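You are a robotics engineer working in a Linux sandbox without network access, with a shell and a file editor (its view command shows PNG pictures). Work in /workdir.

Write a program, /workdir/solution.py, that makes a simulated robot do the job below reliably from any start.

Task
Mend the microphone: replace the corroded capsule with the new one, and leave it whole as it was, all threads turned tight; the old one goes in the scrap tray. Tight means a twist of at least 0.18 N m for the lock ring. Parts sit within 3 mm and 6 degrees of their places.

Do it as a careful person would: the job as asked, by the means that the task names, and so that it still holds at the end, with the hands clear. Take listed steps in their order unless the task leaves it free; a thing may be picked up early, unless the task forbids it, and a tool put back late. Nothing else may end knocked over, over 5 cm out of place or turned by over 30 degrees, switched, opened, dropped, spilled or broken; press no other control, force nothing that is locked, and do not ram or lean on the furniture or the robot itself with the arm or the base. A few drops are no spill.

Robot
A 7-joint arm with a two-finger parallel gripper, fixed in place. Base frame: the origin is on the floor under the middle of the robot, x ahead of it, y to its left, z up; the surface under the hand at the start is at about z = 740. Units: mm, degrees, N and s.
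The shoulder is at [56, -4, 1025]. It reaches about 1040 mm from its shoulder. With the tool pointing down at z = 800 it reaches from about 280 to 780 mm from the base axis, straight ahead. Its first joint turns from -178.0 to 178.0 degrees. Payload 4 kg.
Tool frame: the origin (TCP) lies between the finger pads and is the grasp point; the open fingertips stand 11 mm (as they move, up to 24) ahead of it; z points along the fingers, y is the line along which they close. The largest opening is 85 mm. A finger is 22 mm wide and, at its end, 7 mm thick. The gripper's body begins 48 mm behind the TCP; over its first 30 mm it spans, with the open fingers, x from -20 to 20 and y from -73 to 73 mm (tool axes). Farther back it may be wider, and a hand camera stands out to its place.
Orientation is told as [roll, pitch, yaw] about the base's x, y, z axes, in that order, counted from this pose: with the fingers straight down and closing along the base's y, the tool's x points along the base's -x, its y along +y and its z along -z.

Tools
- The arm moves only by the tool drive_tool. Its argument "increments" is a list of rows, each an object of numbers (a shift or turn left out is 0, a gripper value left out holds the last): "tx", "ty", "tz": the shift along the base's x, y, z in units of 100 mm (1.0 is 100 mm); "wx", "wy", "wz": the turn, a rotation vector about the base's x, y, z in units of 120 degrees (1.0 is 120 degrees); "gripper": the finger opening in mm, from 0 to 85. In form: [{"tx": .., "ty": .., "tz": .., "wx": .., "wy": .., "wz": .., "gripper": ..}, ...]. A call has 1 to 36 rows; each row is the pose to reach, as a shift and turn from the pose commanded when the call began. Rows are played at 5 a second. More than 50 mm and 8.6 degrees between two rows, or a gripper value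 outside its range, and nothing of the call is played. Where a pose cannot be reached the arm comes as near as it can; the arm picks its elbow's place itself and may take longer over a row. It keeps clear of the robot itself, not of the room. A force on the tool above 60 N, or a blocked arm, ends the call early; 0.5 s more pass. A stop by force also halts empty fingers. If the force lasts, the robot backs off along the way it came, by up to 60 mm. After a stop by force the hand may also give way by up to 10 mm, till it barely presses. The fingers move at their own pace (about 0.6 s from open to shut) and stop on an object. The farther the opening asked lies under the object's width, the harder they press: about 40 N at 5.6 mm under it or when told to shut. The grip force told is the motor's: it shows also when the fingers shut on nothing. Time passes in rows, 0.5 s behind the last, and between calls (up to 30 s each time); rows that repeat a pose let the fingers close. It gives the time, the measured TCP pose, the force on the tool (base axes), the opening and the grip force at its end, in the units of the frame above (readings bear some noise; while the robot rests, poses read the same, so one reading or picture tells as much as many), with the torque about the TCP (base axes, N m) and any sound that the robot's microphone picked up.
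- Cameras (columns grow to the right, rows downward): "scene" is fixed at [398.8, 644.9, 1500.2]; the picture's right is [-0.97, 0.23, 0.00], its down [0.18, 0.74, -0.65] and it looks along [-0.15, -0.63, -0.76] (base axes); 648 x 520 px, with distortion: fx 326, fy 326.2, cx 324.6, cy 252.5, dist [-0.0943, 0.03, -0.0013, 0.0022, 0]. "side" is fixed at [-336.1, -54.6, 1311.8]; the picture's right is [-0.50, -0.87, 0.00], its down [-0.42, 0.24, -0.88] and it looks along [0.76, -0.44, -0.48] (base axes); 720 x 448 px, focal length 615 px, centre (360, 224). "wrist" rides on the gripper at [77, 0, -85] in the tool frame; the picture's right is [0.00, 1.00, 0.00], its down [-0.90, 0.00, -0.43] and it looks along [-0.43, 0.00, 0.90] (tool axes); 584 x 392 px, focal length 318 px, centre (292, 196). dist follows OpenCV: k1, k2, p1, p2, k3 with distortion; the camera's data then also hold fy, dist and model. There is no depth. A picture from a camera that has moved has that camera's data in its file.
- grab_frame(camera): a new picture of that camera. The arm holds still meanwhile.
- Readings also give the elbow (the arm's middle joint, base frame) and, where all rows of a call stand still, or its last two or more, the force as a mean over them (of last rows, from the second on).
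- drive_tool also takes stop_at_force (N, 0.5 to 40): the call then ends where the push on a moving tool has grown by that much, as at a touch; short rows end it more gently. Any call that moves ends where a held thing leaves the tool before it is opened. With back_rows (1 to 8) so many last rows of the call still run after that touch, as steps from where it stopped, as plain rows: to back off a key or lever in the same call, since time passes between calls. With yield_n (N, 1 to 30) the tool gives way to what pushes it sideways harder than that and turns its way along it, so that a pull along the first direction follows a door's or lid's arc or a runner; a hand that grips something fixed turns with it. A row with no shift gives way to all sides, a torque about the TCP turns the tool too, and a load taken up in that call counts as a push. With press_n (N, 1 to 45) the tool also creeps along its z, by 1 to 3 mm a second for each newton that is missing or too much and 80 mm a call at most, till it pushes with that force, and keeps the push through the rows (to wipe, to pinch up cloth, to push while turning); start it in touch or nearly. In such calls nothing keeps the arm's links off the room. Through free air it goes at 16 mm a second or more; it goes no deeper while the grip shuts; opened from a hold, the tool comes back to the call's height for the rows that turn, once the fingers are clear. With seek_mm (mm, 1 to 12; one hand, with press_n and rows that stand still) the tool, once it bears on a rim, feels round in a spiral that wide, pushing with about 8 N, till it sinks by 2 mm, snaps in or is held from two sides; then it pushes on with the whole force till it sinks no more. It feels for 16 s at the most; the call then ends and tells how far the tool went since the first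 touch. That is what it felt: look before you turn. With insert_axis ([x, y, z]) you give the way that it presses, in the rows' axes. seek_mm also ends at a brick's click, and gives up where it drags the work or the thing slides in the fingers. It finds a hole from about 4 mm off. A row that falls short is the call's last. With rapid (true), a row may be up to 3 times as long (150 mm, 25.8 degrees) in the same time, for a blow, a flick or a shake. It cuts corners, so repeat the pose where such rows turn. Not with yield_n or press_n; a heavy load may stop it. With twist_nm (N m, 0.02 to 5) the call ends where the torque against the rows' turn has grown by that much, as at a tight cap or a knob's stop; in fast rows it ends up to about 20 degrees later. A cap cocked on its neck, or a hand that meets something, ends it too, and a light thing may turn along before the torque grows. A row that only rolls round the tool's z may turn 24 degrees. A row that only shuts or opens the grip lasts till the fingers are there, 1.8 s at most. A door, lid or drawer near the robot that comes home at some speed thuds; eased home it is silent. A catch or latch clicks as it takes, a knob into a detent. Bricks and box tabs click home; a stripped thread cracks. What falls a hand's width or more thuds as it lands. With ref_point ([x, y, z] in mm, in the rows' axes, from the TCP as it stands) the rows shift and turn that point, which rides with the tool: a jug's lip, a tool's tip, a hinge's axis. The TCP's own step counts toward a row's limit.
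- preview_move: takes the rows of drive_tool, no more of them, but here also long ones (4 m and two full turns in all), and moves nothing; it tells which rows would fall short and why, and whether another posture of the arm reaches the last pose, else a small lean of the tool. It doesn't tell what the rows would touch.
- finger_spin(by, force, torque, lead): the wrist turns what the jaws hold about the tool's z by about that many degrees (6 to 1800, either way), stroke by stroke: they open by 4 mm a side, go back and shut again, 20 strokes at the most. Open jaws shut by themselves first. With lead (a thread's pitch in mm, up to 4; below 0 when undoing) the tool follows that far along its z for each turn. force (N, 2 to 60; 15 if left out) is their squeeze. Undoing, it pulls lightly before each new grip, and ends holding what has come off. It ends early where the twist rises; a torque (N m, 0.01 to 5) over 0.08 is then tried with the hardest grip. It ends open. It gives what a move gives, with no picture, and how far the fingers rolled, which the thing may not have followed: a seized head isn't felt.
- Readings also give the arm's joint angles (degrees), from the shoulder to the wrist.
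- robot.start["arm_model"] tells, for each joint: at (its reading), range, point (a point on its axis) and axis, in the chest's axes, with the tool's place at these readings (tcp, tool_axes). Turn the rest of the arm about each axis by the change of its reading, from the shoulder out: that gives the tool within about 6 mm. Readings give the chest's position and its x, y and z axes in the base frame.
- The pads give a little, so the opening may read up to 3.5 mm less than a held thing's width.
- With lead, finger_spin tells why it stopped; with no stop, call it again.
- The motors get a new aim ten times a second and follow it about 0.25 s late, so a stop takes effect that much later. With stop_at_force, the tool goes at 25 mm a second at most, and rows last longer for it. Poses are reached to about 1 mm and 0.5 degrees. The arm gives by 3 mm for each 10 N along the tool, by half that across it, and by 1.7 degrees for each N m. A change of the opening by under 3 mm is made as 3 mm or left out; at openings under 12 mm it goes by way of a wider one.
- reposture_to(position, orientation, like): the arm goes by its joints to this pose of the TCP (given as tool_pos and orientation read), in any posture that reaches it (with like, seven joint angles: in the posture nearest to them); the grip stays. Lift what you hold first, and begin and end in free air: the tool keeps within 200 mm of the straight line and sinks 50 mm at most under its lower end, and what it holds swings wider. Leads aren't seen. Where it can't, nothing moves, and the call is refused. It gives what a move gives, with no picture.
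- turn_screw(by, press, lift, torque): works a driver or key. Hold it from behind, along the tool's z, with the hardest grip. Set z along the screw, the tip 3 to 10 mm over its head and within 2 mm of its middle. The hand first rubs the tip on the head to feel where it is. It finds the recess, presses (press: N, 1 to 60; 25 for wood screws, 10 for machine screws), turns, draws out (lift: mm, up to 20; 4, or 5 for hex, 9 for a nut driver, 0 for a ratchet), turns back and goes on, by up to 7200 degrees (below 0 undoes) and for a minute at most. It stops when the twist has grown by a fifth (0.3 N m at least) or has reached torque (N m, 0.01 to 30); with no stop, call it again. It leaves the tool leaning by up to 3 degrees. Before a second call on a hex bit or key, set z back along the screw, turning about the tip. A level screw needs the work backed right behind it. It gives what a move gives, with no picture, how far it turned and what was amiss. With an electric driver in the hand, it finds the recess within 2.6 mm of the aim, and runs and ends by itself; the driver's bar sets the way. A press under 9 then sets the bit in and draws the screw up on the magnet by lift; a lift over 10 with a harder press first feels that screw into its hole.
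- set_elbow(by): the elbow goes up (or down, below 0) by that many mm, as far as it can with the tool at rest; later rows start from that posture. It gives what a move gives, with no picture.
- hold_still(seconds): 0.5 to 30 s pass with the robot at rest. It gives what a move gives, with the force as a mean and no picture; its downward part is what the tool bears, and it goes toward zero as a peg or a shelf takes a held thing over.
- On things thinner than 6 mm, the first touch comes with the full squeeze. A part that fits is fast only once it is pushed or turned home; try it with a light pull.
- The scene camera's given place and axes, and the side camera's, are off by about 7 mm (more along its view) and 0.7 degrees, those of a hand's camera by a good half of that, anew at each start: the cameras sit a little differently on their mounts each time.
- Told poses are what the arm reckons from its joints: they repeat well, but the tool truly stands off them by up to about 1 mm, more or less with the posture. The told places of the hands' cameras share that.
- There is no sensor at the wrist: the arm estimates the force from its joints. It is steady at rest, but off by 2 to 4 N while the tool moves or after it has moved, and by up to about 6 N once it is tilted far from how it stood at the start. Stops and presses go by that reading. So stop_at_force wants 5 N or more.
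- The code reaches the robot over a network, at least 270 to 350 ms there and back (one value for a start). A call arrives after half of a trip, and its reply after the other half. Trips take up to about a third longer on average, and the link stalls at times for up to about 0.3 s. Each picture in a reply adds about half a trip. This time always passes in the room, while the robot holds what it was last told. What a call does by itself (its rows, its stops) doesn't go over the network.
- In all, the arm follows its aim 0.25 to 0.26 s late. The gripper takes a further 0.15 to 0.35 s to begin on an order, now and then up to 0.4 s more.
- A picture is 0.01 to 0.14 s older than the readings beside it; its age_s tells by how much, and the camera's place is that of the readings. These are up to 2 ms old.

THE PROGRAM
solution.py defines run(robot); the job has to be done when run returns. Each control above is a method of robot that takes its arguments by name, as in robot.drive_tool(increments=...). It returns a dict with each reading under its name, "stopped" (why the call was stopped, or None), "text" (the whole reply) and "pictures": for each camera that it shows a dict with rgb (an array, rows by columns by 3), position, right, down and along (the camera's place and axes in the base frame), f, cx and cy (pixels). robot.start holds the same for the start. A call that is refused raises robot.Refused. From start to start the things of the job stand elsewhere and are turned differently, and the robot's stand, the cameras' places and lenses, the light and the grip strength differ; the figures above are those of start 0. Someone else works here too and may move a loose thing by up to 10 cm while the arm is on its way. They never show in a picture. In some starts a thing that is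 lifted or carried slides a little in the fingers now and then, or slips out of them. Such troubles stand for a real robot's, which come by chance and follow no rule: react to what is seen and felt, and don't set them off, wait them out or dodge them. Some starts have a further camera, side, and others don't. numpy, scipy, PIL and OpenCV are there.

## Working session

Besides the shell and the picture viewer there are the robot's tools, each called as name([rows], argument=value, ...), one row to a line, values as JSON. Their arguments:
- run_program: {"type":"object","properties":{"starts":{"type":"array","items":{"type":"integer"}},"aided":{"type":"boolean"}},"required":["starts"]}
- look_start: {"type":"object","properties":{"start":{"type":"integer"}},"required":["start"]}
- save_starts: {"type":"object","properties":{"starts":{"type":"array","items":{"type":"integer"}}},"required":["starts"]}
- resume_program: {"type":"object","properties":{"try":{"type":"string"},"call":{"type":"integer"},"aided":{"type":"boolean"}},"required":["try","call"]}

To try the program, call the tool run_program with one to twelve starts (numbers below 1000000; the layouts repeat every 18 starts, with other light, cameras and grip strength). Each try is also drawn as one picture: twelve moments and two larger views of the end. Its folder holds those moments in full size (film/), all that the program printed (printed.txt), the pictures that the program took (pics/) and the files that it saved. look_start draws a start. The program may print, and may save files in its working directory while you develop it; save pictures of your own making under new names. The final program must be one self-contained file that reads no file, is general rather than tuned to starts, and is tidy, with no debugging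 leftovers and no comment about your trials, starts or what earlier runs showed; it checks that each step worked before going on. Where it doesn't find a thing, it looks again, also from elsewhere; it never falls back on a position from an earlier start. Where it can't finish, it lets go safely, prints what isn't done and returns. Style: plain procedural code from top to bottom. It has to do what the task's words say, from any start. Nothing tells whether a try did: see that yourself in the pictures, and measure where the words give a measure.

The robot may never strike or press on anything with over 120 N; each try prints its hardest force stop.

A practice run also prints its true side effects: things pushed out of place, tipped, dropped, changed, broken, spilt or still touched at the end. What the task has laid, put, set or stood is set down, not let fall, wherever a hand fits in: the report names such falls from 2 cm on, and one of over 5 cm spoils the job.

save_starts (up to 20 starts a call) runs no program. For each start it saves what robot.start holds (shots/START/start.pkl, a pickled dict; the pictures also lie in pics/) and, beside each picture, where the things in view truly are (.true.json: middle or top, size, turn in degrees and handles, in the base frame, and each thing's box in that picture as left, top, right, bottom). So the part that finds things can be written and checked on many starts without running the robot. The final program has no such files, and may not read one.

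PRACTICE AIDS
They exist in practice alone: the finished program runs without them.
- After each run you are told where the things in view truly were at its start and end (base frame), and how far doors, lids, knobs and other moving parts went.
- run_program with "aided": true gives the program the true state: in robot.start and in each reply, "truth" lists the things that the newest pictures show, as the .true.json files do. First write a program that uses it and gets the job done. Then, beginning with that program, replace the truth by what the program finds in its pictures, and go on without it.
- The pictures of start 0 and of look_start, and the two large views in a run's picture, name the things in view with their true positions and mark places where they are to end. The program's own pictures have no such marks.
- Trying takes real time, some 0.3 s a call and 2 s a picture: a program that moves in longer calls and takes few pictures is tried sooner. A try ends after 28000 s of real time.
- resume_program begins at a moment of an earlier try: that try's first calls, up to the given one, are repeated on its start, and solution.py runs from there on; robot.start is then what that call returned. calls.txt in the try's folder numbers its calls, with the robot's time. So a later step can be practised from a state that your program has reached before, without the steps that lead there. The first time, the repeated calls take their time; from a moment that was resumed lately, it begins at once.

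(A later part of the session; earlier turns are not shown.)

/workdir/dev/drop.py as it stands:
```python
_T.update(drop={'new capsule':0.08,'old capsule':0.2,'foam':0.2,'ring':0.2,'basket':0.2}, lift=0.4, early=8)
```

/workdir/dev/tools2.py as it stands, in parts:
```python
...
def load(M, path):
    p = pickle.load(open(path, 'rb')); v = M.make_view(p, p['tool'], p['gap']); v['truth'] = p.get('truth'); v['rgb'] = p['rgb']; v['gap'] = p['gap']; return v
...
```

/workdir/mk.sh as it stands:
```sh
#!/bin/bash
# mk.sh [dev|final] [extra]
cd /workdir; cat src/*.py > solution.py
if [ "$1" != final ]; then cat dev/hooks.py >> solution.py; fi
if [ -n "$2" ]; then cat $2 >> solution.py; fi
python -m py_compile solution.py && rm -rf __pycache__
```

run_program(starts=[50,51,52,53,54,55,56,57,58,59,60,61], aided=true)

```text
start 50: the program ran to its end; ended at 669 s after 221 calls; force stops 0; side effects: none; picture: runs/030_start50/film.png
truly, at the start (base frame, mm): studio microphone middle [175.0, -571.0, 783.0], turned -163.0 degrees; foam windshield middle [175.0, -571.0, 862.0], turned -163.0 degrees; capsule middle [183.0, -447.0, 750.0], turned 112.0 degrees; lock ring middle [175.0, -571.0, 820.0], turned -163.0 degrees; scrap tray top [325.0, -585.0, 744.0], turned 0.0 degrees; capsule holder middle [20.0, -575.0, 749.0], turned -180.0 degrees; label middle [-125.0, -636.0, 815.0], turned 180.0 degrees; safety tape middle [-140.0, -457.0, 748.0], turned 176.0 degrees; master tape middle [-140.0, -365.0, 748.0], turned -177.0 degrees; drive middle [-140.0, -547.0, 748.0], turned -178.0 degrees; label feeder middle [-125.0, -676.0, 777.0], turned 180.0 degrees; leaflet middle [191.0, -783.0, 873.0], turned -178.0 degrees; scrap tray middle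 [325.0, -585.0, 751.0], turned 180.0 degrees; mailer left inner wall middle [-262.0, -424.0, 741.0], turned to 0.0 degrees (shut 90.0, open 0.0); fuse cap middle [410.0, -475.0, 753.0], turned 180.0 degrees
truly, at the end (base frame, mm): studio microphone middle [176.0, -569.0, 783.0], turned -160.0 degrees; foam windshield middle [175.0, -570.0, 862.0], turned -161.0 degrees; capsule middle [175.0, -569.0, 841.0], turned -160.0 degrees; lock ring middle [176.0, -569.0, 820.0], turned 11.0 degrees; corroded capsule middle [346.0, -585.0, 754.0], turned 91.0 degrees; scrap tray top [325.0, -585.0, 744.0], turned 0.0 degrees; leaflet middle [191.0, -783.0, 873.0], turned -178.0 degrees; scrap tray middle [325.0, -585.0, 751.0], turned -180.0 degrees; capsule holder middle [20.0, -575.0, 749.0], turned -180.0 degrees; screening can middle [410.0, -610.0, 769.0], turned -180.0 degrees; pointer knob middle [410.0, -540.0, 748.0], turned -180.0 degrees; fuse cap middle [410.0, -475.0, 753.0], turned 180.0 degrees; label middle [-125.0, -636.0, 815.0], turned 180.0 degrees; terminal nut middle [410.0, -410.0, 748.0], turned 180.0 degrees; screening can middle [480.0, -610.0, 769.0], turned -180.0 degrees; label feeder middle [-125.0, -676.0, 777.0], turned 180.0 degrees
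truly, parts that move: mailer left inner wall turns from 90 (shut) to 0 (open) degrees: 0 at the start, 0 to 0 on the way, 0 at the end; mailer left wall top turns from 90 (shut) to 0 (open) degrees: 0 at the start, 0 to 0 on the way, 0 at the end
the microphone is mended
calls 221 pics 50 sim 668.6 real 667

start 51: the program ran to its end; ended at 696 s after 224 calls; force stops 0; side effects: none; picture: runs/030_start51/film.png
truly, at the start (base frame, mm): studio microphone middle [214.0, -605.0, 783.0], turned -170.0 degrees; foam windshield middle [214.0, -605.0, 862.0], turned -170.0 degrees; capsule middle [191.0, -444.0, 750.0], turned 71.0 degrees; lock ring middle [214.0, -605.0, 820.0], turned -170.0 degrees; scrap tray top [375.0, -585.0, 744.0], turned 0.0 degrees; label middle [-75.0, -636.0, 815.0], turned 180.0 degrees; capsule holder middle [70.0, -575.0, 749.0], turned -180.0 degrees; safety tape middle [-90.0, -457.0, 748.0], turned 176.0 degrees; master tape middle [-90.0, -365.0, 748.0], turned -177.0 degrees; drive middle [-90.0, -547.0, 748.0], turned -178.0 degrees; label feeder middle [-75.0, -676.0, 777.0], turned 180.0 degrees; mailer left inner wall middle [-212.0, -424.0, 741.0], turned to 0.0 degrees (shut 90.0, open 0.0); mailer left wall top middle [-249.0, -424.0, 741.0], turned to 0.0 degrees (shut 90.0, open 0.0)
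truly, at the end (base frame, mm): studio microphone middle [214.0, -605.0, 783.0], turned -170.0 degrees; foam windshield middle [215.0, -606.0, 862.0], turned -170.0 degrees; capsule middle [214.0, -605.0, 841.0], turned 10.0 degrees; lock ring middle [214.0, -605.0, 820.0], turned 176.0 degrees; corroded capsule middle [355.0, -586.0, 754.0], turned -92.0 degrees; scrap tray top [375.0, -585.0, 744.0], turned 0.0 degrees; leaflet middle [220.0, -791.0, 873.0], turned 180.0 degrees; capsule holder middle [70.0, -575.0, 749.0], turned 180.0 degrees; scrap tray middle [375.0, -585.0, 751.0], turned 180.0 degrees; screening can middle [460.0, -610.0, 769.0], turned -180.0 degrees; label middle [-75.0, -636.0, 815.0], turned 180.0 degrees; pointer knob middle [460.0, -540.0, 748.0], turned -180.0 degrees; fuse cap middle [460.0, -475.0, 753.0], turned 180.0 degrees; label feeder middle [-75.0, -676.0, 777.0], turned 180.0 degrees; screening can middle [530.0, -610.0, 769.0], turned -180.0 degrees; drive middle [-90.0, -547.0, 748.0], turned -178.0 degrees
truly, parts that move: mailer left inner wall turns from 90 (shut) to 0 (open) degrees: 0 at the start, 0 to 0 on the way, 0 at the end; mailer left wall top turns from 90 (shut) to 0 (open) degrees: 0 at the start, 0 to 0 on the way, 0 at the end; mailer left back ear turns from 90 (shut) to 0 (open) degrees: 0 at the start, 0 to 0 on the way, 0 at the end
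the microphone is mended
calls 224 pics 50 sim 695.7 real 669

start 52: the program ran to its end; ended at 734 s after 243 calls; force stops 0; side effects: none; picture: runs/030_start52/film.png
truly, at the start (base frame, mm): studio microphone middle [144.0, -447.0, 783.0], turned 177.0 degrees; foam windshield middle [144.0, -447.0, 862.0], turned 177.0 degrees; capsule middle [174.0, -595.0, 750.0], turned 129.0 degrees; lock ring middle [144.0, -447.0, 820.0], turned 177.0 degrees; scrap tray top [275.0, -585.0, 744.0], turned 0.0 degrees; capsule holder middle [-30.0, -575.0, 749.0], turned -180.0 degrees; scrap tray middle [275.0, -585.0, 751.0], turned 180.0 degrees; fuse cap middle [360.0, -475.0, 753.0], turned 180.0 degrees; terminal nut middle [360.0, -410.0, 748.0], turned 180.0 degrees; terminal nut middle [360.0, -350.0, 748.0], turned 180.0 degrees; pointer knob middle [360.0, -540.0, 748.0], turned -180.0 degrees; screening can middle [360.0, -610.0, 769.0], turned -180.0 degrees; leaflet middle [157.0, -779.0, 873.0], turned 175.0 degrees; label middle [-175.0, -636.0, 815.0], turned 180.0 degrees; pointer knob middle [430.0, -475.0, 748.0], turned -180.0 degrees; lamp lens middle [430.0, -410.0, 749.0], turned 180.0 degrees
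truly, at the end (base frame, mm): studio microphone middle [144.0, -446.0, 783.0], turned 176.0 degrees; foam windshield middle [143.0, -447.0, 862.0], turned -180.0 degrees; capsule middle [144.0, -446.0, 841.0], turned -4.0 degrees; lock ring middle [144.0, -446.0, 820.0], turned -16.0 degrees; corroded capsule middle [301.0, -586.0, 754.0], turned -89.0 degrees; scrap tray top [276.0, -585.0, 744.0], turned 0.0 degrees; scrap tray middle [276.0, -585.0, 751.0], turned -180.0 degrees; fuse cap middle [360.0, -475.0, 753.0], turned 180.0 degrees; capsule holder middle [-30.0, -575.0, 749.0], turned -180.0 degrees; terminal nut middle [360.0, -410.0, 748.0], turned 180.0 degrees; pointer knob middle [360.0, -540.0, 748.0], turned -180.0 degrees; terminal nut middle [360.0, -350.0, 748.0], turned 180.0 degrees; screening can middle [360.0, -610.0, 769.0], turned -180.0 degrees; leaflet middle [157.0, -779.0, 873.0], turned 175.0 degrees; pointer knob middle [430.0, -475.0, 748.0], turned -180.0 degrees; lamp lens middle [430.0, -410.0, 749.0], turned 180.0 degrees
truly, parts that move: mailer left inner wall turns from 90 (shut) to 0 (open) degrees: 0 at the start, 0 to 0 on the way, 0 at the end; mailer left wall top turns from 90 (shut) to 0 (open) degrees: 0 at the start, 0 to 0 on the way, 0 at the end; mailer left outer wall turns from 90 (shut) to 0 (open) degrees: -0 at the start, -0 to -0 on the way, -0 at the end; mailer left back ear turns from 90 (shut) to 0 (open) degrees: 0 at the start, 0 to 0 on the way, 0 at the end
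the microphone is mended
calls 243 pics 54 sim 733.4 real 713

start 53: the program ran to its end; ended at 730 s after 236 calls; force stops 0; side effects: none; picture: runs/030_start53/film.png
truly, at the start (base frame, mm): studio microphone middle [216.0, -597.0, 783.0], turned -168.0 degrees; foam windshield middle [216.0, -597.0, 862.0], turned -168.0 degrees; capsule middle [101.0, -626.0, 750.0], turned 8.0 degrees; lock ring middle [216.0, -597.0, 820.0], turned -168.0 degrees; scrap tray top [325.0, -735.0, 744.0], turned 0.0 degrees; terminal nut middle [410.0, -500.0, 748.0], turned -180.0 degrees; lamp lens middle [480.0, -560.0, 749.0], turned -180.0 degrees; terminal nut middle [410.0, -560.0, 748.0], turned -180.0 degrees
truly, at the end (base frame, mm): studio microphone middle [216.0, -597.0, 783.0], turned -168.0 degrees; foam windshield middle [216.0, -597.0, 862.0], turned -168.0 degrees; capsule middle [216.0, -597.0, 841.0], turned 12.0 degrees; lock ring middle [216.0, -597.0, 820.0], turned 175.0 degrees; corroded capsule middle [305.0, -744.0, 754.0], turned -95.0 degrees; scrap tray top [325.0, -735.0, 744.0], turned 0.0 degrees; scrap tray middle [325.0, -735.0, 751.0], turned 180.0 degrees; fuse cap middle [410.0, -625.0, 753.0], turned -180.0 degrees; terminal nut middle [410.0, -560.0, 748.0], turned -180.0 degrees; pointer knob middle [410.0, -690.0, 748.0], turned -180.0 degrees; terminal nut middle [410.0, -500.0, 748.0], turned -180.0 degrees; screening can middle [410.0, -760.0, 769.0], turned -180.0 degrees; capsule holder middle [20.0, -726.0, 749.0], turned 180.0 degrees; leaflet middle [221.0, -911.0, 873.0], turned 180.0 degrees; pointer knob middle [480.0, -625.0, 748.0], turned -180.0 degrees; lamp lens middle [480.0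, -560.0, 749.0], turned -180.0 degrees
truly, parts that move: mailer left inner wall turns from 90 (shut) to 0 (open) degrees: 0 at the start, 0 to 0 on the way, 0 at the end; mailer left wall top turns from 90 (shut) to 0 (open) degrees: 0 at the start, 0 to 0 on the way, 0 at the end
the microphone is mended
calls 236 pics 53 sim 729.3 real 674

start 54: the program ran to its end; ended at 703 s after 239 calls; force stops 0; side effects: none; picture: runs/030_start54/film.png
truly, at the start (base frame, mm): studio microphone middle [226.0, -388.0, 783.0], turned -167.0 degrees; foam windshield middle [226.0, -388.0, 862.0], turned -167.0 degrees; capsule middle [103.0, -546.0, 750.0], turned -20.0 degrees; lock ring middle [226.0, -388.0, 820.0], turned -167.0 degrees; scrap tray top [375.0, -535.0, 744.0], turned 0.0 degrees; label middle [-75.0, -586.0, 815.0], turned 180.0 degrees; capsule holder middle [48.0, -558.0, 749.0], turned -174.0 degrees; safety tape middle [-90.0, -407.0, 748.0], turned 176.0 degrees; drive middle [-90.0, -497.0, 748.0], turned -178.0 degrees; master tape middle [-90.0, -315.0, 748.0], turned -177.0 degrees; label feeder middle [-75.0, -626.0, 777.0], turned 180.0 degrees; leaflet middle [238.0, -730.0, 873.0], turned 176.0 degrees
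truly, at the end (base frame, mm): studio microphone middle [225.0, -385.0, 783.0], turned -168.0 degrees; foam windshield middle [225.0, -386.0, 862.0], turned -165.0 degrees; capsule middle [225.0, -385.0, 841.0], turned 12.0 degrees; lock ring middle [225.0, -385.0, 820.0], turned 2.0 degrees; corroded capsule middle [395.0, -535.0, 754.0], turned -90.0 degrees; scrap tray top [375.0, -535.0, 744.0], turned 0.0 degrees; scrap tray middle [375.0, -535.0, 751.0], turned -180.0 degrees; fuse cap middle [460.0, -425.0, 753.0], turned 180.0 degrees; terminal nut middle [460.0, -360.0, 748.0], turned 180.0 degrees; capsule holder middle [48.0, -558.0, 749.0], turned -174.0 degrees; terminal nut middle [460.0, -300.0, 748.0], turned 180.0 degrees; pointer knob middle [460.0, -490.0, 748.0], turned -180.0 degrees; screening can middle [460.0, -560.0, 769.0], turned -180.0 degrees; leaflet middle [238.0, -730.0, 873.0], turned 176.0 degrees; lamp lens middle [530.0, -360.0, 749.0], turned 180.0 degrees; pointer knob middle [530.0, -425.0, 748.0], turned -180.0 degrees
truly, parts that move: mailer left inner wall turns from 90 (shut) to 0 (open) degrees: 0 at the start, 0 to 0 on the way, 0 at the end; mailer left wall top turns from 90 (shut) to 0 (open) degrees: 0 at the start, 0 to 0 on the way, 0 at the end; mailer left lid wing turns from 90 (shut) to 0 (open) degrees: 0 at the start, 0 to 0 on the way, 0 at the end
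the microphone is mended
calls 239 pics 53 sim 703.2 real 694

start 55: the program ran to its end; ended at 717 s after 242 calls; force stops 0; side effects: none; picture: runs/030_start55/film.png
truly, at the start (base frame, mm): studio microphone middle [385.0, -309.0, 783.0], turned -139.0 degrees; foam windshield middle [385.0, -309.0, 862.0], turned -139.0 degrees; capsule middle [275.0, -491.0, 750.0], turned -58.0 degrees; lock ring middle [385.0, -309.0, 820.0], turned -139.0 degrees; scrap tray top [573.0, -255.0, 744.0], turned 45.0 degrees; capsule holder middle [350.0, -463.0, 749.0], turned -135.0 degrees
truly, at the end (base frame, mm): studio microphone middle [386.0, -310.0, 783.0], turned -139.0 degrees; foam windshield middle [385.0, -311.0, 862.0], turned -140.0 degrees; capsule middle [385.0, -310.0, 841.0], turned 41.0 degrees; lock ring middle [386.0, -310.0, 820.0], turned 24.0 degrees; corroded capsule middle [589.0, -240.0, 754.0], turned -45.0 degrees; scrap tray top [573.0, -254.0, 744.0], turned 45.0 degrees; capsule holder middle [350.0, -463.0, 749.0], turned -135.0 degrees; scrap tray middle [573.0, -254.0, 751.0], turned -135.0 degrees; leaflet middle [622.0, -493.0, 873.0], turned -133.0 degrees; fuse cap middle [555.0, -117.0, 753.0], turned -135.0 degrees; screening can middle [651.0, -212.0, 769.0], turned -135.0 degrees; pointer knob middle [601.0, -163.0, 748.0], turned -135.0 degrees; label middle [290.0, -608.0, 815.0], turned -135.0 degrees; terminal nut middle [509.0, -71.0, 748.0], turned -135.0 degrees; terminal nut middle [467.0, -28.0, 748.0], turned -135.0 degrees; safety tape middle [153.0, -493.0, 748.0], turned -139.0 degrees
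truly, parts that move: mailer left lid wing turns from 90 (shut) to 0 (open) degrees: 0 at the start, 0 to 0 on the way, 0 at the end; mailer left back ear turns from 90 (shut) to 0 (open) degrees: 0 at the start, 0 to 0 on the way, 0 at the end; mailer left inner wall turns from 90 (shut) to 0 (open) degrees: 0 at the start, 0 to 0 on the way, 0 at the end; mailer left wall top turns from 90 (shut) to 0 (open) degrees: 0 at the start, 0 to 0 on the way, 0 at the end; mailer left outer wall turns from 90 (shut) to 0 (open) degrees: -0 at the start, -0 to -0 on the way, -0 at the end
the microphone is mended
calls 242 pics 57 sim 716.5 real 694

start 56: the program ran to its end; ended at 753 s after 240 calls; force stops 0; side effects: none; picture: runs/030_start56/film.png
truly, at the start (base frame, mm): studio microphone middle [107.0, -651.0, 783.0], turned 163.0 degrees; foam windshield middle [107.0, -651.0, 862.0], turned 163.0 degrees; capsule middle [164.0, -522.0, 750.0], turned -143.0 degrees; lock ring middle [107.0, -651.0, 820.0], turned 163.0 degrees; scrap tray top [275.0, -635.0, 744.0], turned 0.0 degrees; terminal nut middle [360.0, -400.0, 748.0], turned 180.0 degrees; terminal nut middle [360.0, -460.0, 748.0], turned 180.0 degrees; fuse cap middle [360.0, -525.0, 753.0], turned 180.0 degrees; scrap tray middle [275.0, -635.0, 751.0], turned 180.0 degrees; pointer knob middle [360.0, -590.0, 748.0], turned -180.0 degrees; lamp lens middle [430.0, -460.0, 749.0], turned 180.0 degrees; screening can middle [360.0, -660.0, 769.0], turned -180.0 degrees; pointer knob middle [430.0, -525.0, 748.0], turned -180.0 degrees; capsule holder middle [-30.0, -625.0, 749.0], turned -180.0 degrees; pointer knob middle [430.0, -590.0, 748.0], turned -180.0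 degrees; screening can middle [430.0, -660.0, 769.0], turned -180.0 degrees
truly, at the end (base frame, mm): studio microphone middle [107.0, -651.0, 783.0], turned 163.0 degrees; foam windshield middle [107.0, -651.0, 862.0], turned 164.0 degrees; capsule middle [107.0, -651.0, 841.0], turned -17.0 degrees; lock ring middle [107.0, -651.0, 820.0], turned 159.0 degrees; corroded capsule middle [297.0, -636.0, 754.0], turned -89.0 degrees; scrap tray top [276.0, -636.0, 744.0], turned 0.0 degrees; leaflet middle [120.0, -841.0, 873.0], turned 180.0 degrees; capsule holder middle [-30.0, -625.0, 749.0], turned -180.0 degrees; scrap tray middle [276.0, -636.0, 751.0], turned -180.0 degrees; label middle [-175.0, -686.0, 815.0], turned 180.0 degrees; screening can middle [360.0, -660.0, 769.0], turned -180.0 degrees; pointer knob middle [360.0, -590.0, 748.0], turned -180.0 degrees; label feeder middle [-175.0, -726.0, 777.0], turned 180.0 degrees; fuse cap middle [360.0, -525.0, 753.0], turned 180.0 degrees; drive middle [-190.0, -597.0, 748.0], turned -178.0 degrees; screening can middle [430.0, -660.0, 769.0], turned -180.0 degrees
truly, parts that move: mailer left inner wall turns from 90 (shut) to 0 (open) degrees: 0 at the start, 0 to 0 on the way, 0 at the end; mailer left wall top turns from 90 (shut) to 0 (open) degrees: 0 at the start, 0 to 0 on the way, 0 at the end; mailer left outer wall turns from 90 (shut) to 0 (open) degrees: -0 at the start, -0 to -0 on the way, -0 at the end; mailer left back ear turns from 90 (shut) to 0 (open) degrees: 0 at the start, 0 to 0 on the way, 0 at the end
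the microphone is mended
calls 240 pics 53 sim 752.6 real 750

start 57: the program ran to its end; ended at 702 s after 236 calls; force stops 0; side effects: none; picture: runs/030_start57/film.png
truly, at the start (base frame, mm): studio microphone middle [193.0, -520.0, 783.0], turned -178.0 degrees; foam windshield middle [193.0, -520.0, 862.0], turned -178.0 degrees; capsule middle [48.0, -685.0, 753.0], turned 13.0 degrees; lock ring middle [193.0, -520.0, 820.0], turned -178.0 degrees; scrap tray top [375.0, -635.0, 744.0], turned 0.0 degrees; terminal nut middle [460.0, -400.0, 748.0], turned 180.0 degrees; terminal nut middle [460.0, -460.0, 748.0], turned 180.0 degrees; fuse cap middle [460.0, -525.0, 753.0], turned 180.0 degrees; scrap tray middle [375.0, -635.0, 751.0], turned 180.0 degrees; lamp lens middle [530.0, -460.0, 749.0], turned 180.0 degrees; pointer knob middle [460.0, -590.0, 748.0], turned -180.0 degrees; capsule holder middle [55.0, -629.0, 749.0], turned -155.0 degrees; pointer knob middle [530.0, -525.0, 748.0], turned -180.0 degrees
truly, at the end (base frame, mm): studio microphone middle [192.0, -518.0, 783.0], turned -179.0 degrees; foam windshield middle [193.0, -518.0, 862.0], turned 180.0 degrees; capsule middle [193.0, -518.0, 841.0], turned 1.0 degrees; lock ring middle [192.0, -518.0, 820.0], turned -10.0 degrees; corroded capsule middle [401.0, -638.0, 754.0], turned -89.0 degrees; scrap tray top [376.0, -636.0, 744.0], turned 0.0 degrees; capsule holder middle [58.0, -624.0, 749.0], turned -154.0 degrees; scrap tray middle [376.0, -636.0, 751.0], turned -180.0 degrees; fuse cap middle [460.0, -525.0, 753.0], turned 180.0 degrees; label middle [-75.0, -686.0, 815.0], turned 180.0 degrees; terminal nut middle [460.0, -460.0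, 748.0], turned 180.0 degrees; pointer knob middle [460.0, -590.0, 748.0], turned -180.0 degrees; screening can middle [460.0, -660.0, 769.0], turned -180.0 degrees; leaflet middle [260.0, -851.0, 873.0], turned -180.0 degrees; safety tape middle [-90.0, -507.0, 748.0], turned 176.0 degrees; terminal nut middle [460.0, -400.0, 748.0], turned 180.0 degrees
truly, parts that move: mailer left inner wall turns from 90 (shut) to 0 (open) degrees: 0 at the start, 0 to 0 on the way, 0 at the end; mailer left wall top turns from 90 (shut) to 0 (open) degrees: 0 at the start, 0 to 0 on the way, 0 at the end; mailer left outer wall turns from 90 (shut) to 0 (open) degrees: -0 at the start, -0 to -0 on the way, -0 at the end; mailer left lid wing turns from 90 (shut) to 0 (open) degrees: 0 at the start, 0 to 0 on the way, 0 at the end; mailer left front ear turns from 90 (shut) to 0 (open) degrees: -0 at the start, -0 to -0 on the way, -0 at the end
the microphone is mended
calls 236 pics 53 sim 702.0 real 710

start 58: the program ran to its end; ended at 721 s after 238 calls; force stops 0; side effects: none; picture: runs/030_start58/film.png
truly, at the start (base frame, mm): studio microphone middle [439.0, -397.0, 783.0], turned -134.0 degrees; foam windshield middle [439.0, -397.0, 862.0], turned -134.0 degrees; capsule middle [352.0, -570.0, 750.0], turned -105.0 degrees; lock ring middle [439.0, -397.0, 820.0], turned -134.0 degrees; scrap tray top [643.0, -325.0, 744.0], turned 45.0 degrees; terminal nut middle [537.0, -99.0, 748.0], turned -135.0 degrees; terminal nut middle [580.0, -142.0, 748.0], turned -135.0 degrees; fuse cap middle [626.0, -188.0, 753.0], turned -135.0 degrees; lamp lens middle [629.0, -92.0, 749.0], turned -135.0 degrees; pointer knob middle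 [675.0, -138.0, 748.0], turned -135.0 degrees; pointer knob middle [672.0, -233.0, 748.0], turned -135.0 degrees; pointer knob middle [721.0, -184.0, 748.0], turned -135.0 degrees; screening can middle [721.0, -283.0, 769.0], turned -135.0 degrees; scrap tray middle [643.0, -325.0, 751.0], turned -135.0 degrees; screening can middle [771.0, -234.0, 769.0], turned -135.0 degrees; amplifier chassis middle [873.0, -32.0, 793.0], turned -135.0 degrees
truly, at the end (base frame, mm): studio microphone middle [438.0, -395.0, 783.0], turned -133.0 degrees; foam windshield middle [438.0, -395.0, 862.0], turned -134.0 degrees; capsule middle [438.0, -395.0, 841.0], turned -133.0 degrees; lock ring middle [438.0, -395.0, 820.0], turned 32.0 degrees; corroded capsule middle [658.0, -310.0, 754.0], turned 136.0 degrees; scrap tray top [644.0, -326.0, 744.0], turned 45.0 degrees; capsule holder middle [421.0, -534.0, 749.0], turned -135.0 degrees; scrap tray middle [644.0, -326.0, 751.0], turned -135.0 degrees; leaflet middle [695.0, -542.0, 873.0], turned -137.0 degrees; label middle [361.0, -679.0, 815.0], turned -135.0 degrees; safety tape middle [224.0, -564.0, 748.0], turned -139.0 degrees; fuse cap middle [626.0, -188.0, 753.0], turned -135.0 degrees; drive middle [288.0, -627.0, 748.0], turned -133.0 degrees; screening can middle [721.0, -283.0, 769.0], turned -135.0 degrees; pointer knob middle [672.0, -233.0, 748.0], turned -135.0 degrees; terminal nut middle [580.0, -142.0, 748.0], turned -135.0 degrees
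truly, parts that move: mailer left inner wall turns from 90 (shut) to 0 (open) degrees: 0 at the start, 0 to 0 on the way, 0 at the end; mailer left wall top turns from 90 (shut) to 0 (open) degrees: 0 at the start, 0 to 0 on the way, 0 at the end; mailer left outer wall turns from 90 (shut) to 0 (open) degrees: -0 at the start, -0 to -0 on the way, -0 at the end; mailer left back ear turns from 90 (shut) to 0 (open) degrees: 0 at the start, 0 to 0 on the way, 0 at the end; mailer left lid wing turns from 90 (shut) to 0 (open) degrees: 0 at the start, 0 to 0 on the way, 0 at the end
the microphone is mended
calls 238 pics 53 sim 720.4 real 663

start 59: the program ran to its end; ended at 713 s after 237 calls; force stops 0; side effects: none; picture: runs/030_start59/film.png
truly, at the start (base frame, mm): studio microphone middle [417.0, -305.0, 783.0], turned -132.0 degrees; foam windshield middle [417.0, -305.0, 862.0], turned -132.0 degrees; capsule middle [305.0, -494.0, 750.0], turned 41.0 degrees; lock ring middle [417.0, -305.0, 820.0], turned -132.0 degrees; scrap tray top [537.0, -219.0, 744.0], turned 45.0 degrees; capsule holder middle [315.0, -428.0, 749.0], turned -135.0 degrees; label middle [255.0, -573.0, 815.0], turned -135.0 degrees; safety tape middle [118.0, -458.0, 748.0], turned -139.0 degrees; master tape middle [53.0, -392.0, 748.0], turned -132.0 degrees; drive middle [182.0, -521.0, 748.0], turned -133.0 degrees
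truly, at the end (base frame, mm): studio microphone middle [418.0, -304.0, 783.0], turned -131.0 degrees; foam windshield middle [419.0, -305.0, 862.0], turned -133.0 degrees; capsule middle [418.0, -304.0, 841.0], turned 49.0 degrees; lock ring middle [418.0, -304.0, 820.0], turned 39.0 degrees; corroded capsule middle [526.0, -234.0, 754.0], turned -45.0 degrees; scrap tray top [537.0, -220.0, 744.0], turned 45.0 degrees; leaflet middle [557.0, -443.0, 873.0], turned -136.0 degrees; scrap tray middle [537.0, -220.0, 751.0], turned -135.0 degrees; capsule holder middle [315.0, -428.0, 749.0], turned -135.0 degrees; screening can middle [615.0, -177.0, 769.0], turned -135.0 degrees; pointer knob middle [566.0, -127.0, 748.0], turned -135.0 degrees; fuse cap middle [520.0, -81.0, 753.0], turned -135.0 degrees; label middle [255.0, -573.0, 815.0], turned -135.0 degrees; terminal nut middle [474.0, -35.0, 748.0], turned -135.0 degrees; screening can middle [665.0, -127.0, 769.0], turned -135.0 degrees; pointer knob middle [615.0, -78.0, 748.0], turned -135.0 degrees
truly, parts that move: mailer left inner wall turns from 90 (shut) to 0 (open) degrees: 0 at the start, 0 to 0 on the way, 0 at the end; mailer left wall top turns from 90 (shut) to 0 (open) degrees: 0 at the start, 0 to 0 on the way, 0 at the end; mailer left lid wing turns from 90 (shut) to 0 (open) degrees: 0 at the start, 0 to 0 on the way, 0 at the end; mailer left back ear turns from 90 (shut) to 0 (open) degrees: 0 at the start, 0 to 0 on the way, 0 at the end
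the microphone is mended
calls 237 pics 53 sim 712.6 real 659

start 60: the program ran to its end; ended at 785 s after 262 calls; force stops 0; side effects: none; picture: runs/030_start60/film.png
truly, at the start (base frame, mm): studio microphone middle [530.0, -377.0, 783.0], turned -159.0 degrees; foam windshield middle [530.0, -377.0, 862.0], turned -159.0 degrees; capsule middle [407.0, -566.0, 750.0], turned -132.0 degrees; lock ring middle [530.0, -377.0, 820.0], turned -159.0 degrees; scrap tray top [714.0, -325.0, 744.0], turned 45.0 degrees; terminal nut middle [608.0, -99.0, 748.0], turned -135.0 degrees; terminal nut middle [651.0, -142.0, 748.0], turned -135.0 degrees; fuse cap middle [696.0, -188.0, 753.0], turned -135.0 degrees; lamp lens middle [700.0, -92.0, 749.0], turned -135.0 degrees; scrap tray middle [714.0, -325.0, 751.0], turned -135.0 degrees; pointer knob middle [742.0, -234.0, 748.0], turned -135.0 degrees; pointer knob middle [746.0, -138.0, 748.0], turned -135.0 degrees; screening can middle [792.0, -283.0, 769.0], turned -135.0 degrees; capsule holder middle [491.0, -534.0, 749.0], turned -135.0 degrees; pointer knob middle [792.0, -184.0, 748.0], turned -135.0 degrees
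truly, at the end (base frame, mm): studio microphone middle [529.0, -376.0, 783.0], turned -161.0 degrees; foam windshield middle [529.0, -376.0, 862.0], turned -159.0 degrees; capsule middle [529.0, -376.0, 841.0], turned -161.0 degrees; lock ring middle [529.0, -376.0, 820.0], turned -138.0 degrees; corroded capsule middle [737.0, -311.0, 754.0], turned -44.0 degrees; scrap tray top [715.0, -326.0, 744.0], turned 45.0 degrees; capsule holder middle [492.0, -534.0, 749.0], turned -135.0 degrees; leaflet middle [735.0, -543.0, 873.0], turned -132.0 degrees; scrap tray middle [715.0, -326.0, 751.0], turned -135.0 degrees; fuse cap middle [696.0, -188.0, 753.0], turned -135.0 degrees; screening can middle [792.0, -283.0, 769.0], turned -135.0 degrees; pointer knob middle [742.0, -234.0, 748.0], turned -135.0 degrees; terminal nut middle [651.0, -142.0, 748.0], turned -135.0 degrees; label middle [432.0, -679.0, 815.0], turned -135.0 degrees; terminal nut middle [608.0, -99.0, 748.0], turned -135.0 degrees; safety tape middle [295.0, -564.0, 748.0], turned -139.0 degrees
truly, parts that move: mailer left inner wall turns from 90 (shut) to 0 (open) degrees: 0 at the start, 0 to 0 on the way, 0 at the end; mailer left wall top turns from 90 (shut) to 0 (open) degrees: 0 at the start, 0 to 0 on the way, 0 at the end; mailer left back ear turns from 90 (shut) to 0 (open) degrees: 0 at the start, 0 to 0 on the way, 0 at the end; mailer left outer wall turns from 90 (shut) to 0 (open) degrees: -0 at the start, -0 to -0 on the way, -0 at the end; mailer left lid wing turns from 90 (shut) to 0 (open) degrees: 0 at the start, 0 to 0 on the way, 0 at the end
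the ring slipped out of the fingers
the microphone is mended
calls 262 pics 59 sim 785.1 real 750

start 61: the program ran to its end; ended at 750 s after 255 calls; force stops 0; side effects: none; picture: runs/030_start61/film.png
truly, at the start (base frame, mm): studio microphone middle [517.0, -248.0, 783.0], turned -145.0 degrees; foam windshield middle [517.0, -248.0, 862.0], turned -145.0 degrees; capsule middle [361.0, -395.0, 750.0], turned -48.0 degrees; lock ring middle [517.0, -248.0, 820.0], turned -145.0 degrees; scrap tray top [679.0, -148.0, 744.0], turned 45.0 degrees; master tape middle [194.0, -322.0, 748.0], turned -132.0 degrees; safety tape middle [260.0, -387.0, 748.0], turned -139.0 degrees; mailer left inner wall middle [150.0, -449.0, 741.0], turned to 0.0 degrees (shut 90.0, open 0.0); label middle [396.0, -502.0, 815.0], turned -135.0 degrees; mailer left wall top middle [123.0, -476.0, 741.0], turned to 0.0 degrees (shut 90.0, open 0.0); drive middle [323.0, -450.0, 748.0], turned -133.0 degrees; mailer left outer wall middle [97.0, -502.0, 741.0], turned to -0.0 degrees (shut 90.0, open 0.0); mailer left front ear middle [25.0, -451.0, 741.0], turned to -0.0 degrees (shut 90.0, open 0.0)
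truly, at the end (base frame, mm): studio microphone middle [516.0, -248.0, 783.0], turned -145.0 degrees; foam windshield middle [517.0, -249.0, 862.0], turned -146.0 degrees; capsule middle [516.0, -248.0, 841.0], turned -145.0 degrees; lock ring middle [516.0, -248.0, 820.0], turned 11.0 degrees; corroded capsule middle [691.0, -136.0, 754.0], turned -45.0 degrees; scrap tray top [680.0, -148.0, 744.0], turned 45.0 degrees; capsule holder middle [456.0, -357.0, 749.0], turned -135.0 degrees; leaflet middle [770.0, -337.0, 873.0], turned -133.0 degrees; scrap tray middle [680.0, -148.0, 751.0], turned -135.0 degrees; label middle [396.0, -502.0, 815.0], turned -135.0 degrees; screening can middle [757.0, -106.0, 769.0], turned -135.0 degrees; pointer knob middle [707.0, -57.0, 748.0], turned -135.0 degrees; fuse cap middle [661.0, -11.0, 753.0], turned -135.0 degrees; label feeder middle [425.0, -531.0, 777.0], turned -135.0 degrees; drive middle [323.0, -450.0, 748.0], turned -133.0 degrees; safety tape middle [260.0, -387.0, 748.0], turned -139.0 degrees
truly, parts that move: mailer left inner wall turns from 90 (shut) to 0 (open) degrees: 0 at the start, 0 to 0 on the way, 0 at the end; mailer left wall top turns from 90 (shut) to 0 (open) degrees: 0 at the start, 0 to 0 on the way, 0 at the end; mailer left outer wall turns from 90 (shut) to 0 (open) degrees: -0 at the start, -0 to -0 on the way, -0 at the end; mailer left front ear turns from 90 (shut) to 0 (open) degrees: -0 at the start, -0 to -0 on the way, -0 at the end; mailer left back ear turns from 90 (shut) to 0 (open) degrees: 0 at the start, 0 to 0 on the way, 0 at the end; mailer left lid wing turns from 90 (shut) to 0 (open) degrees: 0 at the start, 0 to 0 on the way, 0 at the end
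the microphone is mended
calls 255 pics 56 sim 750.0 real 729
```

```bash
cd /workdir && for s in 50 51 52 53 54 55 56 57 58 59 60 61; do echo "== $s $(grep '< seated' runs/030_start$s/log.txt | sed -E 's/.*seated (\w+) T /\1 /' | tr '\n' ';')"; grep '!!' runs/030_start$s/log.txt | grep -v -E "MOVED (microphone|foam|ring|basket|new capsule|old capsule) #[0-9]+ .* t0.0 tool.*XXX" | sed -E 's/ +/ /g' | cut -c1-130 | grep -E "SLID" | head -5; done; cat > dev/t41.py <<'EOF'
import glob,pickle,sys,numpy as np
for d in sorted(glob.glob('runs/%s_start*'%sys.argv[1])):
    first=last=None
    for f in sorted(glob.glob(d+'/v*.pkl')):
        p=pickle.load(open(f,'rb')); T={t['name']:t for t in p['truth'] or [] if 'centre' in t}
        if 'mesh basket' in T and 'studio microphone' in T:
            b,m=T['mesh basket'],T['studio microphone']
            last=(f[-8:],(np.array(b['centre'])-m['centre']).round(1).tolist(),round((b['yaw']-m['yaw']+180)%360-180,1),b['tilt'])
            first=first or last
    print(d[-7:],first,last)
EOF
python dev/t41.py 030
```

```text
== 50 True [175.0, -570.0, 841.0] y-163.0 t0;True [175.0, -570.0, 850.0] y-163.0 t0;True [176.0, -569.0, 820.0] y11.0 t0;True [175.0, -570.0, 862.0] y-161.0 t0;
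 !! SLID ring #85 in tool [-0.7 -0. 16.6] -> [ 0.2 0.1 18.6] T [175.0, -571.0, 916.0] y-150.0 t1 tool <[ 175.2 -571.1 934.6] yaw 1
 !! SLID foam #211 in tool [-0.8 0. 4.6] -> [-0.6 0.7 1.4] T [175.0, -570.0, 904.0] y-160.0 t0 tool <[ 175.8 -570.4 905.4] yaw -77
== 51 True [214.0, -605.0, 841.0] y10.0 t0;True [215.0, -606.0, 850.0] y-170.0 t0;True [214.0, -605.0, 820.0] y176.0 t0;True [215.0, -606.0, 862.0] y-170.0 t0;
 !! SLID ring #83 in tool [-1.4 0.4 16. ] -> [ 0.6 0.2 18.5] T [214.0, -604.0, 828.0] y8.0 t1 tool <[ 213.9 -604.5 846.5] yaw 103.
 !! SLID foam #214 in tool [-0.7 0.5 3.6] -> [-0.3 0.1 1.3] T [215.0, -606.0, 905.0] y-170.0 t1 tool <[ 215.2 -606.3 906.3] yaw -7
== 52 True [144.0, -446.0, 841.0] y-3.0 t0;True [143.0, -446.0, 850.0] y178.0 t0;True [144.0, -446.0, 820.0] y-16.0 t0;True [143.0, -447.0, 862.0] y-180.0 t0;
 !! SLID ring #109 in tool [ 0.5 0.2 16.8] -> [-1.2 -0.2 18.5] T [4.0, -446.0, 751.0] y-12.0 t0 tool <[ 3.7 -447.2 769.5] yaw -89.
 !! SLID foam #232 in tool [0.1 0.2 4.9] -> [0.3 0.5 2.5] T [143.0, -447.0, 906.0] y179.0 t1 tool <[ 143.4 -446.6 908.5] yaw -75.5
 !! SLID foam #233 in tool [0.3 0.5 2.5] -> [ 0.1 0.1 -0.4] T [143.0, -447.0, 906.0] y-180.0 t1 tool <[ 143.1 -446.9 905.6] yaw -7
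== 53 True [216.0, -597.0, 841.0] y12.0 t0;True [216.0, -597.0, 850.0] y-168.0 t0;True [216.0, -597.0, 820.0] y175.0 t0;True [216.0, -597.0, 862.0] y-168.0 t0;
 !! SLID foam #226 in tool [0.2 0.3 5.3] -> [-0.3 -0.4 2.2] T [217.0, -597.0, 905.0] y-168.0 t1 tool <[ 216.7 -597.4 907.2] yaw -7
== 54 True [225.0, -386.0, 841.0] y12.0 t0;True [225.0, -386.0, 850.0] y-165.0 t0;True [225.0, -385.0, 820.0] y2.0 t0;True [225.0, -386.0, 862.0] y-165.0 t0;
 !! SLID foam #84 in tool [0.4 0.7 3.1] -> [ 1.4 0.7 -0.8] T [223.0, -517.0, 803.0] y-178.0 t0 tool <[ 223.4 -515.5 802.2] yaw -76
 !! SLID old capsule #132 in tool [-0.3 0.1 18. ] -> [ 1. 0.9 22.2] T [356.0, -535.0, 795.0] y-90.0 t12 tool <[ 361.5 -533.9 816.5
 !! SLID foam #229 in tool [1.6 0.8 3. ] -> [ 1.4 0.7 -0.5] T [225.0, -386.0, 905.0] y-165.0 t1 tool <[ 225. -384.4 904.5] yaw -62
== 55 True [385.0, -310.0, 841.0] y41.0 t0;True [386.0, -310.0, 850.0] y-145.0 t0;True [386.0, -310.0, 820.0] y24.0 t0;True [385.0, -311.0, 862.0] y-140.0 t0;
 !! SLID ring #102 in tool [-1.5 -0.2 16.4] -> [-1.7 -1.1 13.8] T [385.0, -309.0, 820.0] y-85.0 t0 tool <[ 386.9 -309.6 833.8] yaw
 !! SLID ring #108 in tool [-1.7 -1.1 13.8] -> [ 0.3 0.2 13.9] T [343.0, -331.0, 931.0] y168.0 t0 tool <[ 342.8 -331.3 944.9] yaw 
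 !! SLID foam #232 in tool [-1.1 0.3 3.2] -> [-1.4 0.1 0.8] T [385.0, -310.0, 904.0] y-139.0 t1 tool <[ 385.8 -311.1 904.8] yaw -6
== 56 True [107.0, -651.0, 841.0] y-17.0 t0;True [107.0, -652.0, 850.0] y163.0 t0;True [107.0, -651.0, 820.0] y159.0 t0;True [107.0, -651.0, 862.0] y164.0 t0;
 !! SLID basket #118 in tool [-0.4 -0.2 16. ] -> [-1. -0.2 37.1] T [107.0, -650.0, 896.0] y163.0 t0 tool <[ 106.9 -651. 933.1] yaw
 !! SLID ring #210 in tool [-1. 0.1 16.2] -> [ 0.2 -0.3 18.3] T [107.0, -651.0, 820.0] y160.0 t0 tool <[ 107.2 -650.8 838.3] yaw -
 !! SLID foam #230 in tool [0.1 0.4 4.2] -> [-0.3 -0. -0.6] T [107.0, -652.0, 906.0] y164.0 t1 tool <[ 107. -652.3 905.4] yaw -89.
== 57 True [193.0, -518.0, 841.0] y2.0 t0;True [193.0, -518.0, 850.0] y-178.0 t0;True [192.0, -518.0, 820.0] y-10.0 t0;True [193.0, -518.0, 862.0] y180.0 t0;
 !! SLID ring #99 in tool [ 0.3 0.2 16.4] -> [-0.4 -0.5 18.6] T [193.0, -521.0, 828.0] y-158.0 t0 tool <[ 193. -520.3 846.6] yaw 1
 !! SLID foam #226 in tool [0.9 0.1 3.2] -> [ 2.3 -0.1 -1.1] T [193.0, -519.0, 905.0] y180.0 t3 tool <[ 192.6 -516.7 903.9] yaw -8
== 58 True [438.0, -395.0, 841.0] y-133.0 t0;True [438.0, -395.0, 850.0] y-134.0 t0;True [438.0, -395.0, 820.0] y32.0 t0;True [438.0, -395.0, 862.0] y-134.0 t0;
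 !! SLID ring #104 in tool [ 1.1 -0.5 16. ] -> [ 0. -0.2 18.1] T [327.0, -461.0, 888.0] y88.0 t1 tool <[ 327. -461.2 906.1] yaw -6
 !! SLID ring #208 in tool [ 1.4 -0.4 16.2] -> [-0.6 0.7 19.3] T [438.0, -395.0, 820.0] y33.0 t0 tool <[ 437.4 -395.4 839.3] yaw 1
 !! SLID foam #228 in tool [ 1. -0.1 4.8] -> [ 1.1 -0.2 0.6] T [439.0, -396.0, 906.0] y-134.0 t2 tool <[ 438.1 -395.4 906.6] yaw -
== 59 True [417.0, -304.0, 841.0] y48.0 t0;True [418.0, -305.0, 850.0] y-133.0 t0;True [418.0, -304.0, 820.0] y39.0 t0;True [419.0, -305.0, 862.0] y-133.0 t0;
 !! SLID new capsule #61 in tool [ 1.2 -1.2 26.8] -> [ 0.3 -0.4 24.5] T [315.0, -429.0, 808.0] y-73.0 t1 tool <[ 331.5 -423.5 825.
 !! SLID ring #99 in tool [-1.4 -0.2 16. ] -> [ 0.9 0.7 18.7] T [417.0, -305.0, 828.0] y-102.0 t0 tool <[ 417.7 -305.9 846.7] yaw 
 !! SLID old capsule #133 in tool [ 1. -0.8 17.7] -> [-1.2 -0.3 18.5] T [550.0, -208.0, 798.0] y-45.0 t12 tool <[ 547.9 -211.8 816
 !! SLID ring #207 in tool [-2. -0.6 16.3] -> [ 0.1 1.5 15.8] T [417.0, -304.0, 820.0] y39.0 t0 tool <[ 417.5 -305.5 835.8] yaw -1
 !! SLID foam #229 in tool [-1.3 -0.8 3.3] -> [-1.3 -0. 0.8] T [418.0, -305.0, 863.0] y-133.0 t1 tool <[ 418.9 -305.9 863.8] yaw -
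== 60 True [529.0, -376.0, 841.0] y-161.0 t0;True [529.0, -376.0, 850.0] y-159.0 t0;True [529.0, -376.0, 820.0] y-138.0 t0;True [529.0, -376.0, 862.0] y-159.0 t0;
 !! SLID new capsule #63 in tool [-0.2 -0.2 25.6] -> [ 2.1 0.4 25. ] T [491.0, -533.0, 806.0] y82.0 t2 tool <[ 474.4 -530.5 824.6]
 !! SLID ring #101 in tool [ 0.2 0.8 15.7] -> [ 1. -0.6 18.3] T [530.0, -376.0, 829.0] y18.0 t2 tool <[ 530.9 -376.1 847.3] yaw 14
 !! SLID ring #105 in tool [ 1. -0.6 18.3] -> [-1.2 -0.1 18.1] T [418.0, -442.0, 887.0] y-132.0 t1 tool <[ 419.1 -442.3 905.1] yaw
 !! SLID ring #193 in tool [ 0. 0.9 16.1] -> [ 0.7 8.3 94.3] T [413.0, -449.0, 748.0] y-129.0 t0 tool <[ 419.1 -442.9 842.3] yaw -
 !! SLID foam #252 in tool [-0. 0.9 4.9] -> [0.1 0.4 1. ] T [529.0, -376.0, 905.0] y-159.0 t1 tool <[ 529.1 -375.6 906. ] yaw -35.
== 61 True [516.0, -248.0, 841.0] y-145.0 t0;True [517.0, -249.0, 850.0] y-145.0 t0;True [516.0, -248.0, 820.0] y11.0 t0;True [517.0, -249.0, 862.0] y-146.0 t0;
 !! SLID ring #113 in tool [-0.2 -0.1 16.6] -> [-1. -0.5 13.7] T [517.0, -248.0, 820.0] y-92.0 t0 tool <[ 518.1 -247.9 833.7] yaw 
 !! SLID old capsule #145 in tool [ 0.7 -0.8 17.6] -> [ 1.2 -0.7 23.7] T [517.0, -248.0, 891.0] y34.0 t2 tool <[ 516.4 -249.3 914.
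 !! SLID foam #243 in tool [ 1.5 -0. 4.3] -> [ 0.3 -0.3 0.2] T [517.0, -249.0, 906.0] y-146.0 t2 tool <[ 516.6 -249.1 906.2] yaw -
 !! SLID foam #244 in tool [ 0.3 -0.3 0.2] -> [ 0.9 -0.5 -2.7] T [517.0, -249.0, 906.0] y-145.0 t1 tool <[ 516. -249. 903.3] yaw -
 !! SLID foam #245 in tool [ 0.9 -0.5 -2.7] -> [ 0.9 -0.3 -5.1] T [517.0, -249.0, 904.0] y-145.0 t1 tool <[ 516.1 -248.9 898.9] ya
start50 ('v016.pkl', [0.0, 0.0, 67.0], 0.0, 0) ('v048.pkl', [-1.0, -1.0, 67.0], -1.0, 0)
start51 ('v023.pkl', [0.0, 0.0, 67.0], 0.0, 0) ('v048.pkl', [1.0, 0.0, 67.0], 0.0, 0)
start52 ('v027.pkl', [0.0, 0.0, 67.0], 0.0, 0) ('v052.pkl', [0.0, 0.0, 67.0], 1.0, 0)
start53 ('v019.pkl', [0.0, 0.0, 67.0], 0.0, 0) ('v051.pkl', [0.0, 0.0, 67.0], 0.0, 0)
start54 ('v026.pkl', [0.0, 0.0, 67.0], 0.0, 0) ('v051.pkl', [0.0, 0.0, 67.0], 2.0, 0)
start55 ('v018.pkl', [0.0, 0.0, 67.0], 0.0, 0) ('v055.pkl', [-1.0, 0.0, 67.0], -6.0, 0)
start56 ('v026.pkl', [0.0, 0.0, 67.0], 0.0, 0) ('v051.pkl', [0.0, 0.0, 67.0], 0.0, 0)
start57 ('v014.pkl', [0.0, 0.0, 67.0], 0.0, 0) ('v051.pkl', [1.0, 1.0, 67.0], 1.0, 0)
start58 ('v019.pkl', [0.0, 0.0, 67.0], 0.0, 0) ('v051.pkl', [0.0, 0.0, 67.0], -1.0, 0)
start59 ('v019.pkl', [0.0, 0.0, 67.0], 0.0, 0) ('v051.pkl', [0.0, -1.0, 67.0], -1.0, 0)
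start60 ('v014.pkl', [0.0, 0.0, 67.0], 0.0, 0) ('v057.pkl', [0.0, 0.0, 67.0], 2.0, 0)
start61 ('v014.pkl', [0.0, 0.0, 67.0], 0.0, 0) ('v054.pkl', [1.0, -1.0, 67.0], 0.0, 0)
```

```bash
cd /workdir && grep -n -B6 -A16 "SLID basket #118" runs/030_start56/log.txt | sed -E 's/ +/ /g' | cut -c1-210; echo; grep -n -B3 -A22 "SLID foam #243" runs/030_start61/log.txt | sed -E 's/ +/ /g' | cut -c1-210
```

```text
100- fit (v27) moved [0.2 0. 0. ] turn [0. 0. 0.] q 0.84
101- fit (v27) moved [-0. 0.1 0. ] turn [0. 0. 0.] q 0.86
102- < locate (v27) <[ 107.1 -651.3 740. ] yaw 0.0 tilt 0.0> T [107.0, -651.0, 783.0] y163.0 t0
103- < descend -0.10
104- < close_on True hold <[-0. 0. 16.] yaw -85.8 tilt 0.0> world <[ 106.8 -651.4 850. ] yaw 0.0 tilt 0.1> T [107.0, -651.0, 850.0] y163.0 t0 gap 41.60 42.00
105- > lift_off basket #117 t393
106: !! SLID basket #118 in tool [-0.4 -0.2 16. ] -> [-1. -0.2 37.1] T [107.0, -650.0, 896.0] y163.0 t0 tool <[ 106.9 -651. 933.1] yaw -85.8 tilt 0.0> gap 41.60
107- < lift_off True
108- < best_of (33.44, <[ 264.9 -518. 770. ] yaw 30.0 tilt 0.0>)
109- > set_down <[ 264.9 -518. 770. ] yaw 30.0 tilt 0.0> #118 t396
110- #121 drive_tool {'stop_at_force': 7} t 405.20 [265.1, -518.6, 806.7] F [0.8, 1.3, -1.9] Mz 0.15 gap 41.60 41.80 [] stopped in row 1: the force on the tool changed by as much as was asked; the commanded pos
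111- #122 drive_tool {'stop_at_force': 7} t 406.60 [264.9, -518.4, 806.7] F [0.3, 1.5, -1.1] Mz 0.14 gap 41.60 41.90 [] stopped in row 1: the force on the tool changed by as much as was asked; the commanded pos
112- < descend 20.71
113-< take_off True
114-> scrap old capsule #124 t410
115- > locate microphone #124 t410
116- fit (v28) moved [-0. -0.2 0. ] turn [0. 0. 0.] q 0.91
117- fit (v28) moved [-0. -0. 0.] turn [ 0. 0. -0.9] q 0.88
118- < locate (v28) <[ 107. -651.6 740. ] yaw 161.1 tilt 0.0> T [107.0, -651.0, 783.0] y163.0 t0
119- < descend -0.40
120- < close_on True hold <[ 0.1 0. 10. ] yaw -180.0 tilt 0.0> world <[ 106.9 -651.1 850.4] yaw 161.3 tilt 0.1> T [107.0, -651.0, 842.0] y-19.0 t0 gap 12.00 43.00
121- > lift_off old capsule #130 t423
122- #131 drive_tool {} t 426.60 [107.0, -652.1, 885.3] F [0.2, 2.2, -1.0] Mz -0.12 gap 12.00 43.20 ['heard: pop'] 

248- > hover foam #240 t718
249- fit (v54) moved [0. 0.1 0. ] turn [0. 0. 0.] q 0.94
250- < hover <[ 515.9 -249.1 866. ] yaw -27.5 tilt 0.0>
251: !! SLID foam #243 in tool [ 1.5 -0. 4.3] -> [ 0.3 -0.3 0.2] T [517.0, -249.0, 906.0] y-146.0 t2 tool <[ 516.6 -249.1 906.2] yaw -27.7 tilt 0.1> gap 49.60
252- #243 drive_tool {'stop_at_force': 7} t 725.70 [516.6, -249.1, 906.2] F [1.3, 0.4, 0.9] Mz -0.10 gap 49.60 4.70 [] stopped in row 2: the force on the tool changed by as much as was asked; the commanded pose
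253- !! SLID foam #244 in tool [ 0.3 -0.3 0.2] -> [ 0.9 -0.5 -2.7] T [517.0, -249.0, 906.0] y-145.0 t1 tool <[ 516. -249. 903.3] yaw -27.4 tilt 0.2> gap 49.60
254- #244 drive_tool {'stop_at_force': 7} t 727.10 [516.0, -249.0, 903.3] F [0.3, -0.1, 1.8] Mz 0.01 gap 49.60 4.20 [] stopped in row 1: the force on the tool changed by as much as was asked; the commanded pose
255- !! SLID foam #245 in tool [ 0.9 -0.5 -2.7] -> [ 0.9 -0.3 -5.1] T [517.0, -249.0, 904.0] y-145.0 t1 tool <[ 516.1 -248.9 898.9] yaw -27.4 tilt 0.2> gap 57.30
256- #245 drive_tool {'stop_at_force': 7} t 728.50 [516.1, -248.9, 898.9] F [-0.6, 1.1, 0.5] Mz -0.03 gap 57.30 22.90 [] stopped in row 1: the force on the tool changed by as much as was asked; the commanded po
257- < descend -8.40
258-< put_back True
259-> seated foam #249 t737
260- > locate microphone True #249 t737
261- fit (v55, v56) moved [ 0.2 -0. 0. ] turn [0. 0. 0.] q 0.72
262- fit (v55, v56) moved [ 0.4 -0.5 0. ] turn [0. 0. 0.] q 0.76
263- < locate (v55, v56) <[ 516.6 -249.7 740. ] yaw 35.6 tilt 0.0> T [516.0, -248.0, 783.0] y-145.0 t0
264- fit (v55, v56) moved [ 0.4 -0.2 -0.3] turn [-0.6 0.2 0. ] q 0.81
265-< seated True T [517.0, -249.0, 862.0] y-146.0 t0
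```

```bash
cd /workdir && ./mk.sh dev dev/drop.py
echo ok
```

```text
ok
```

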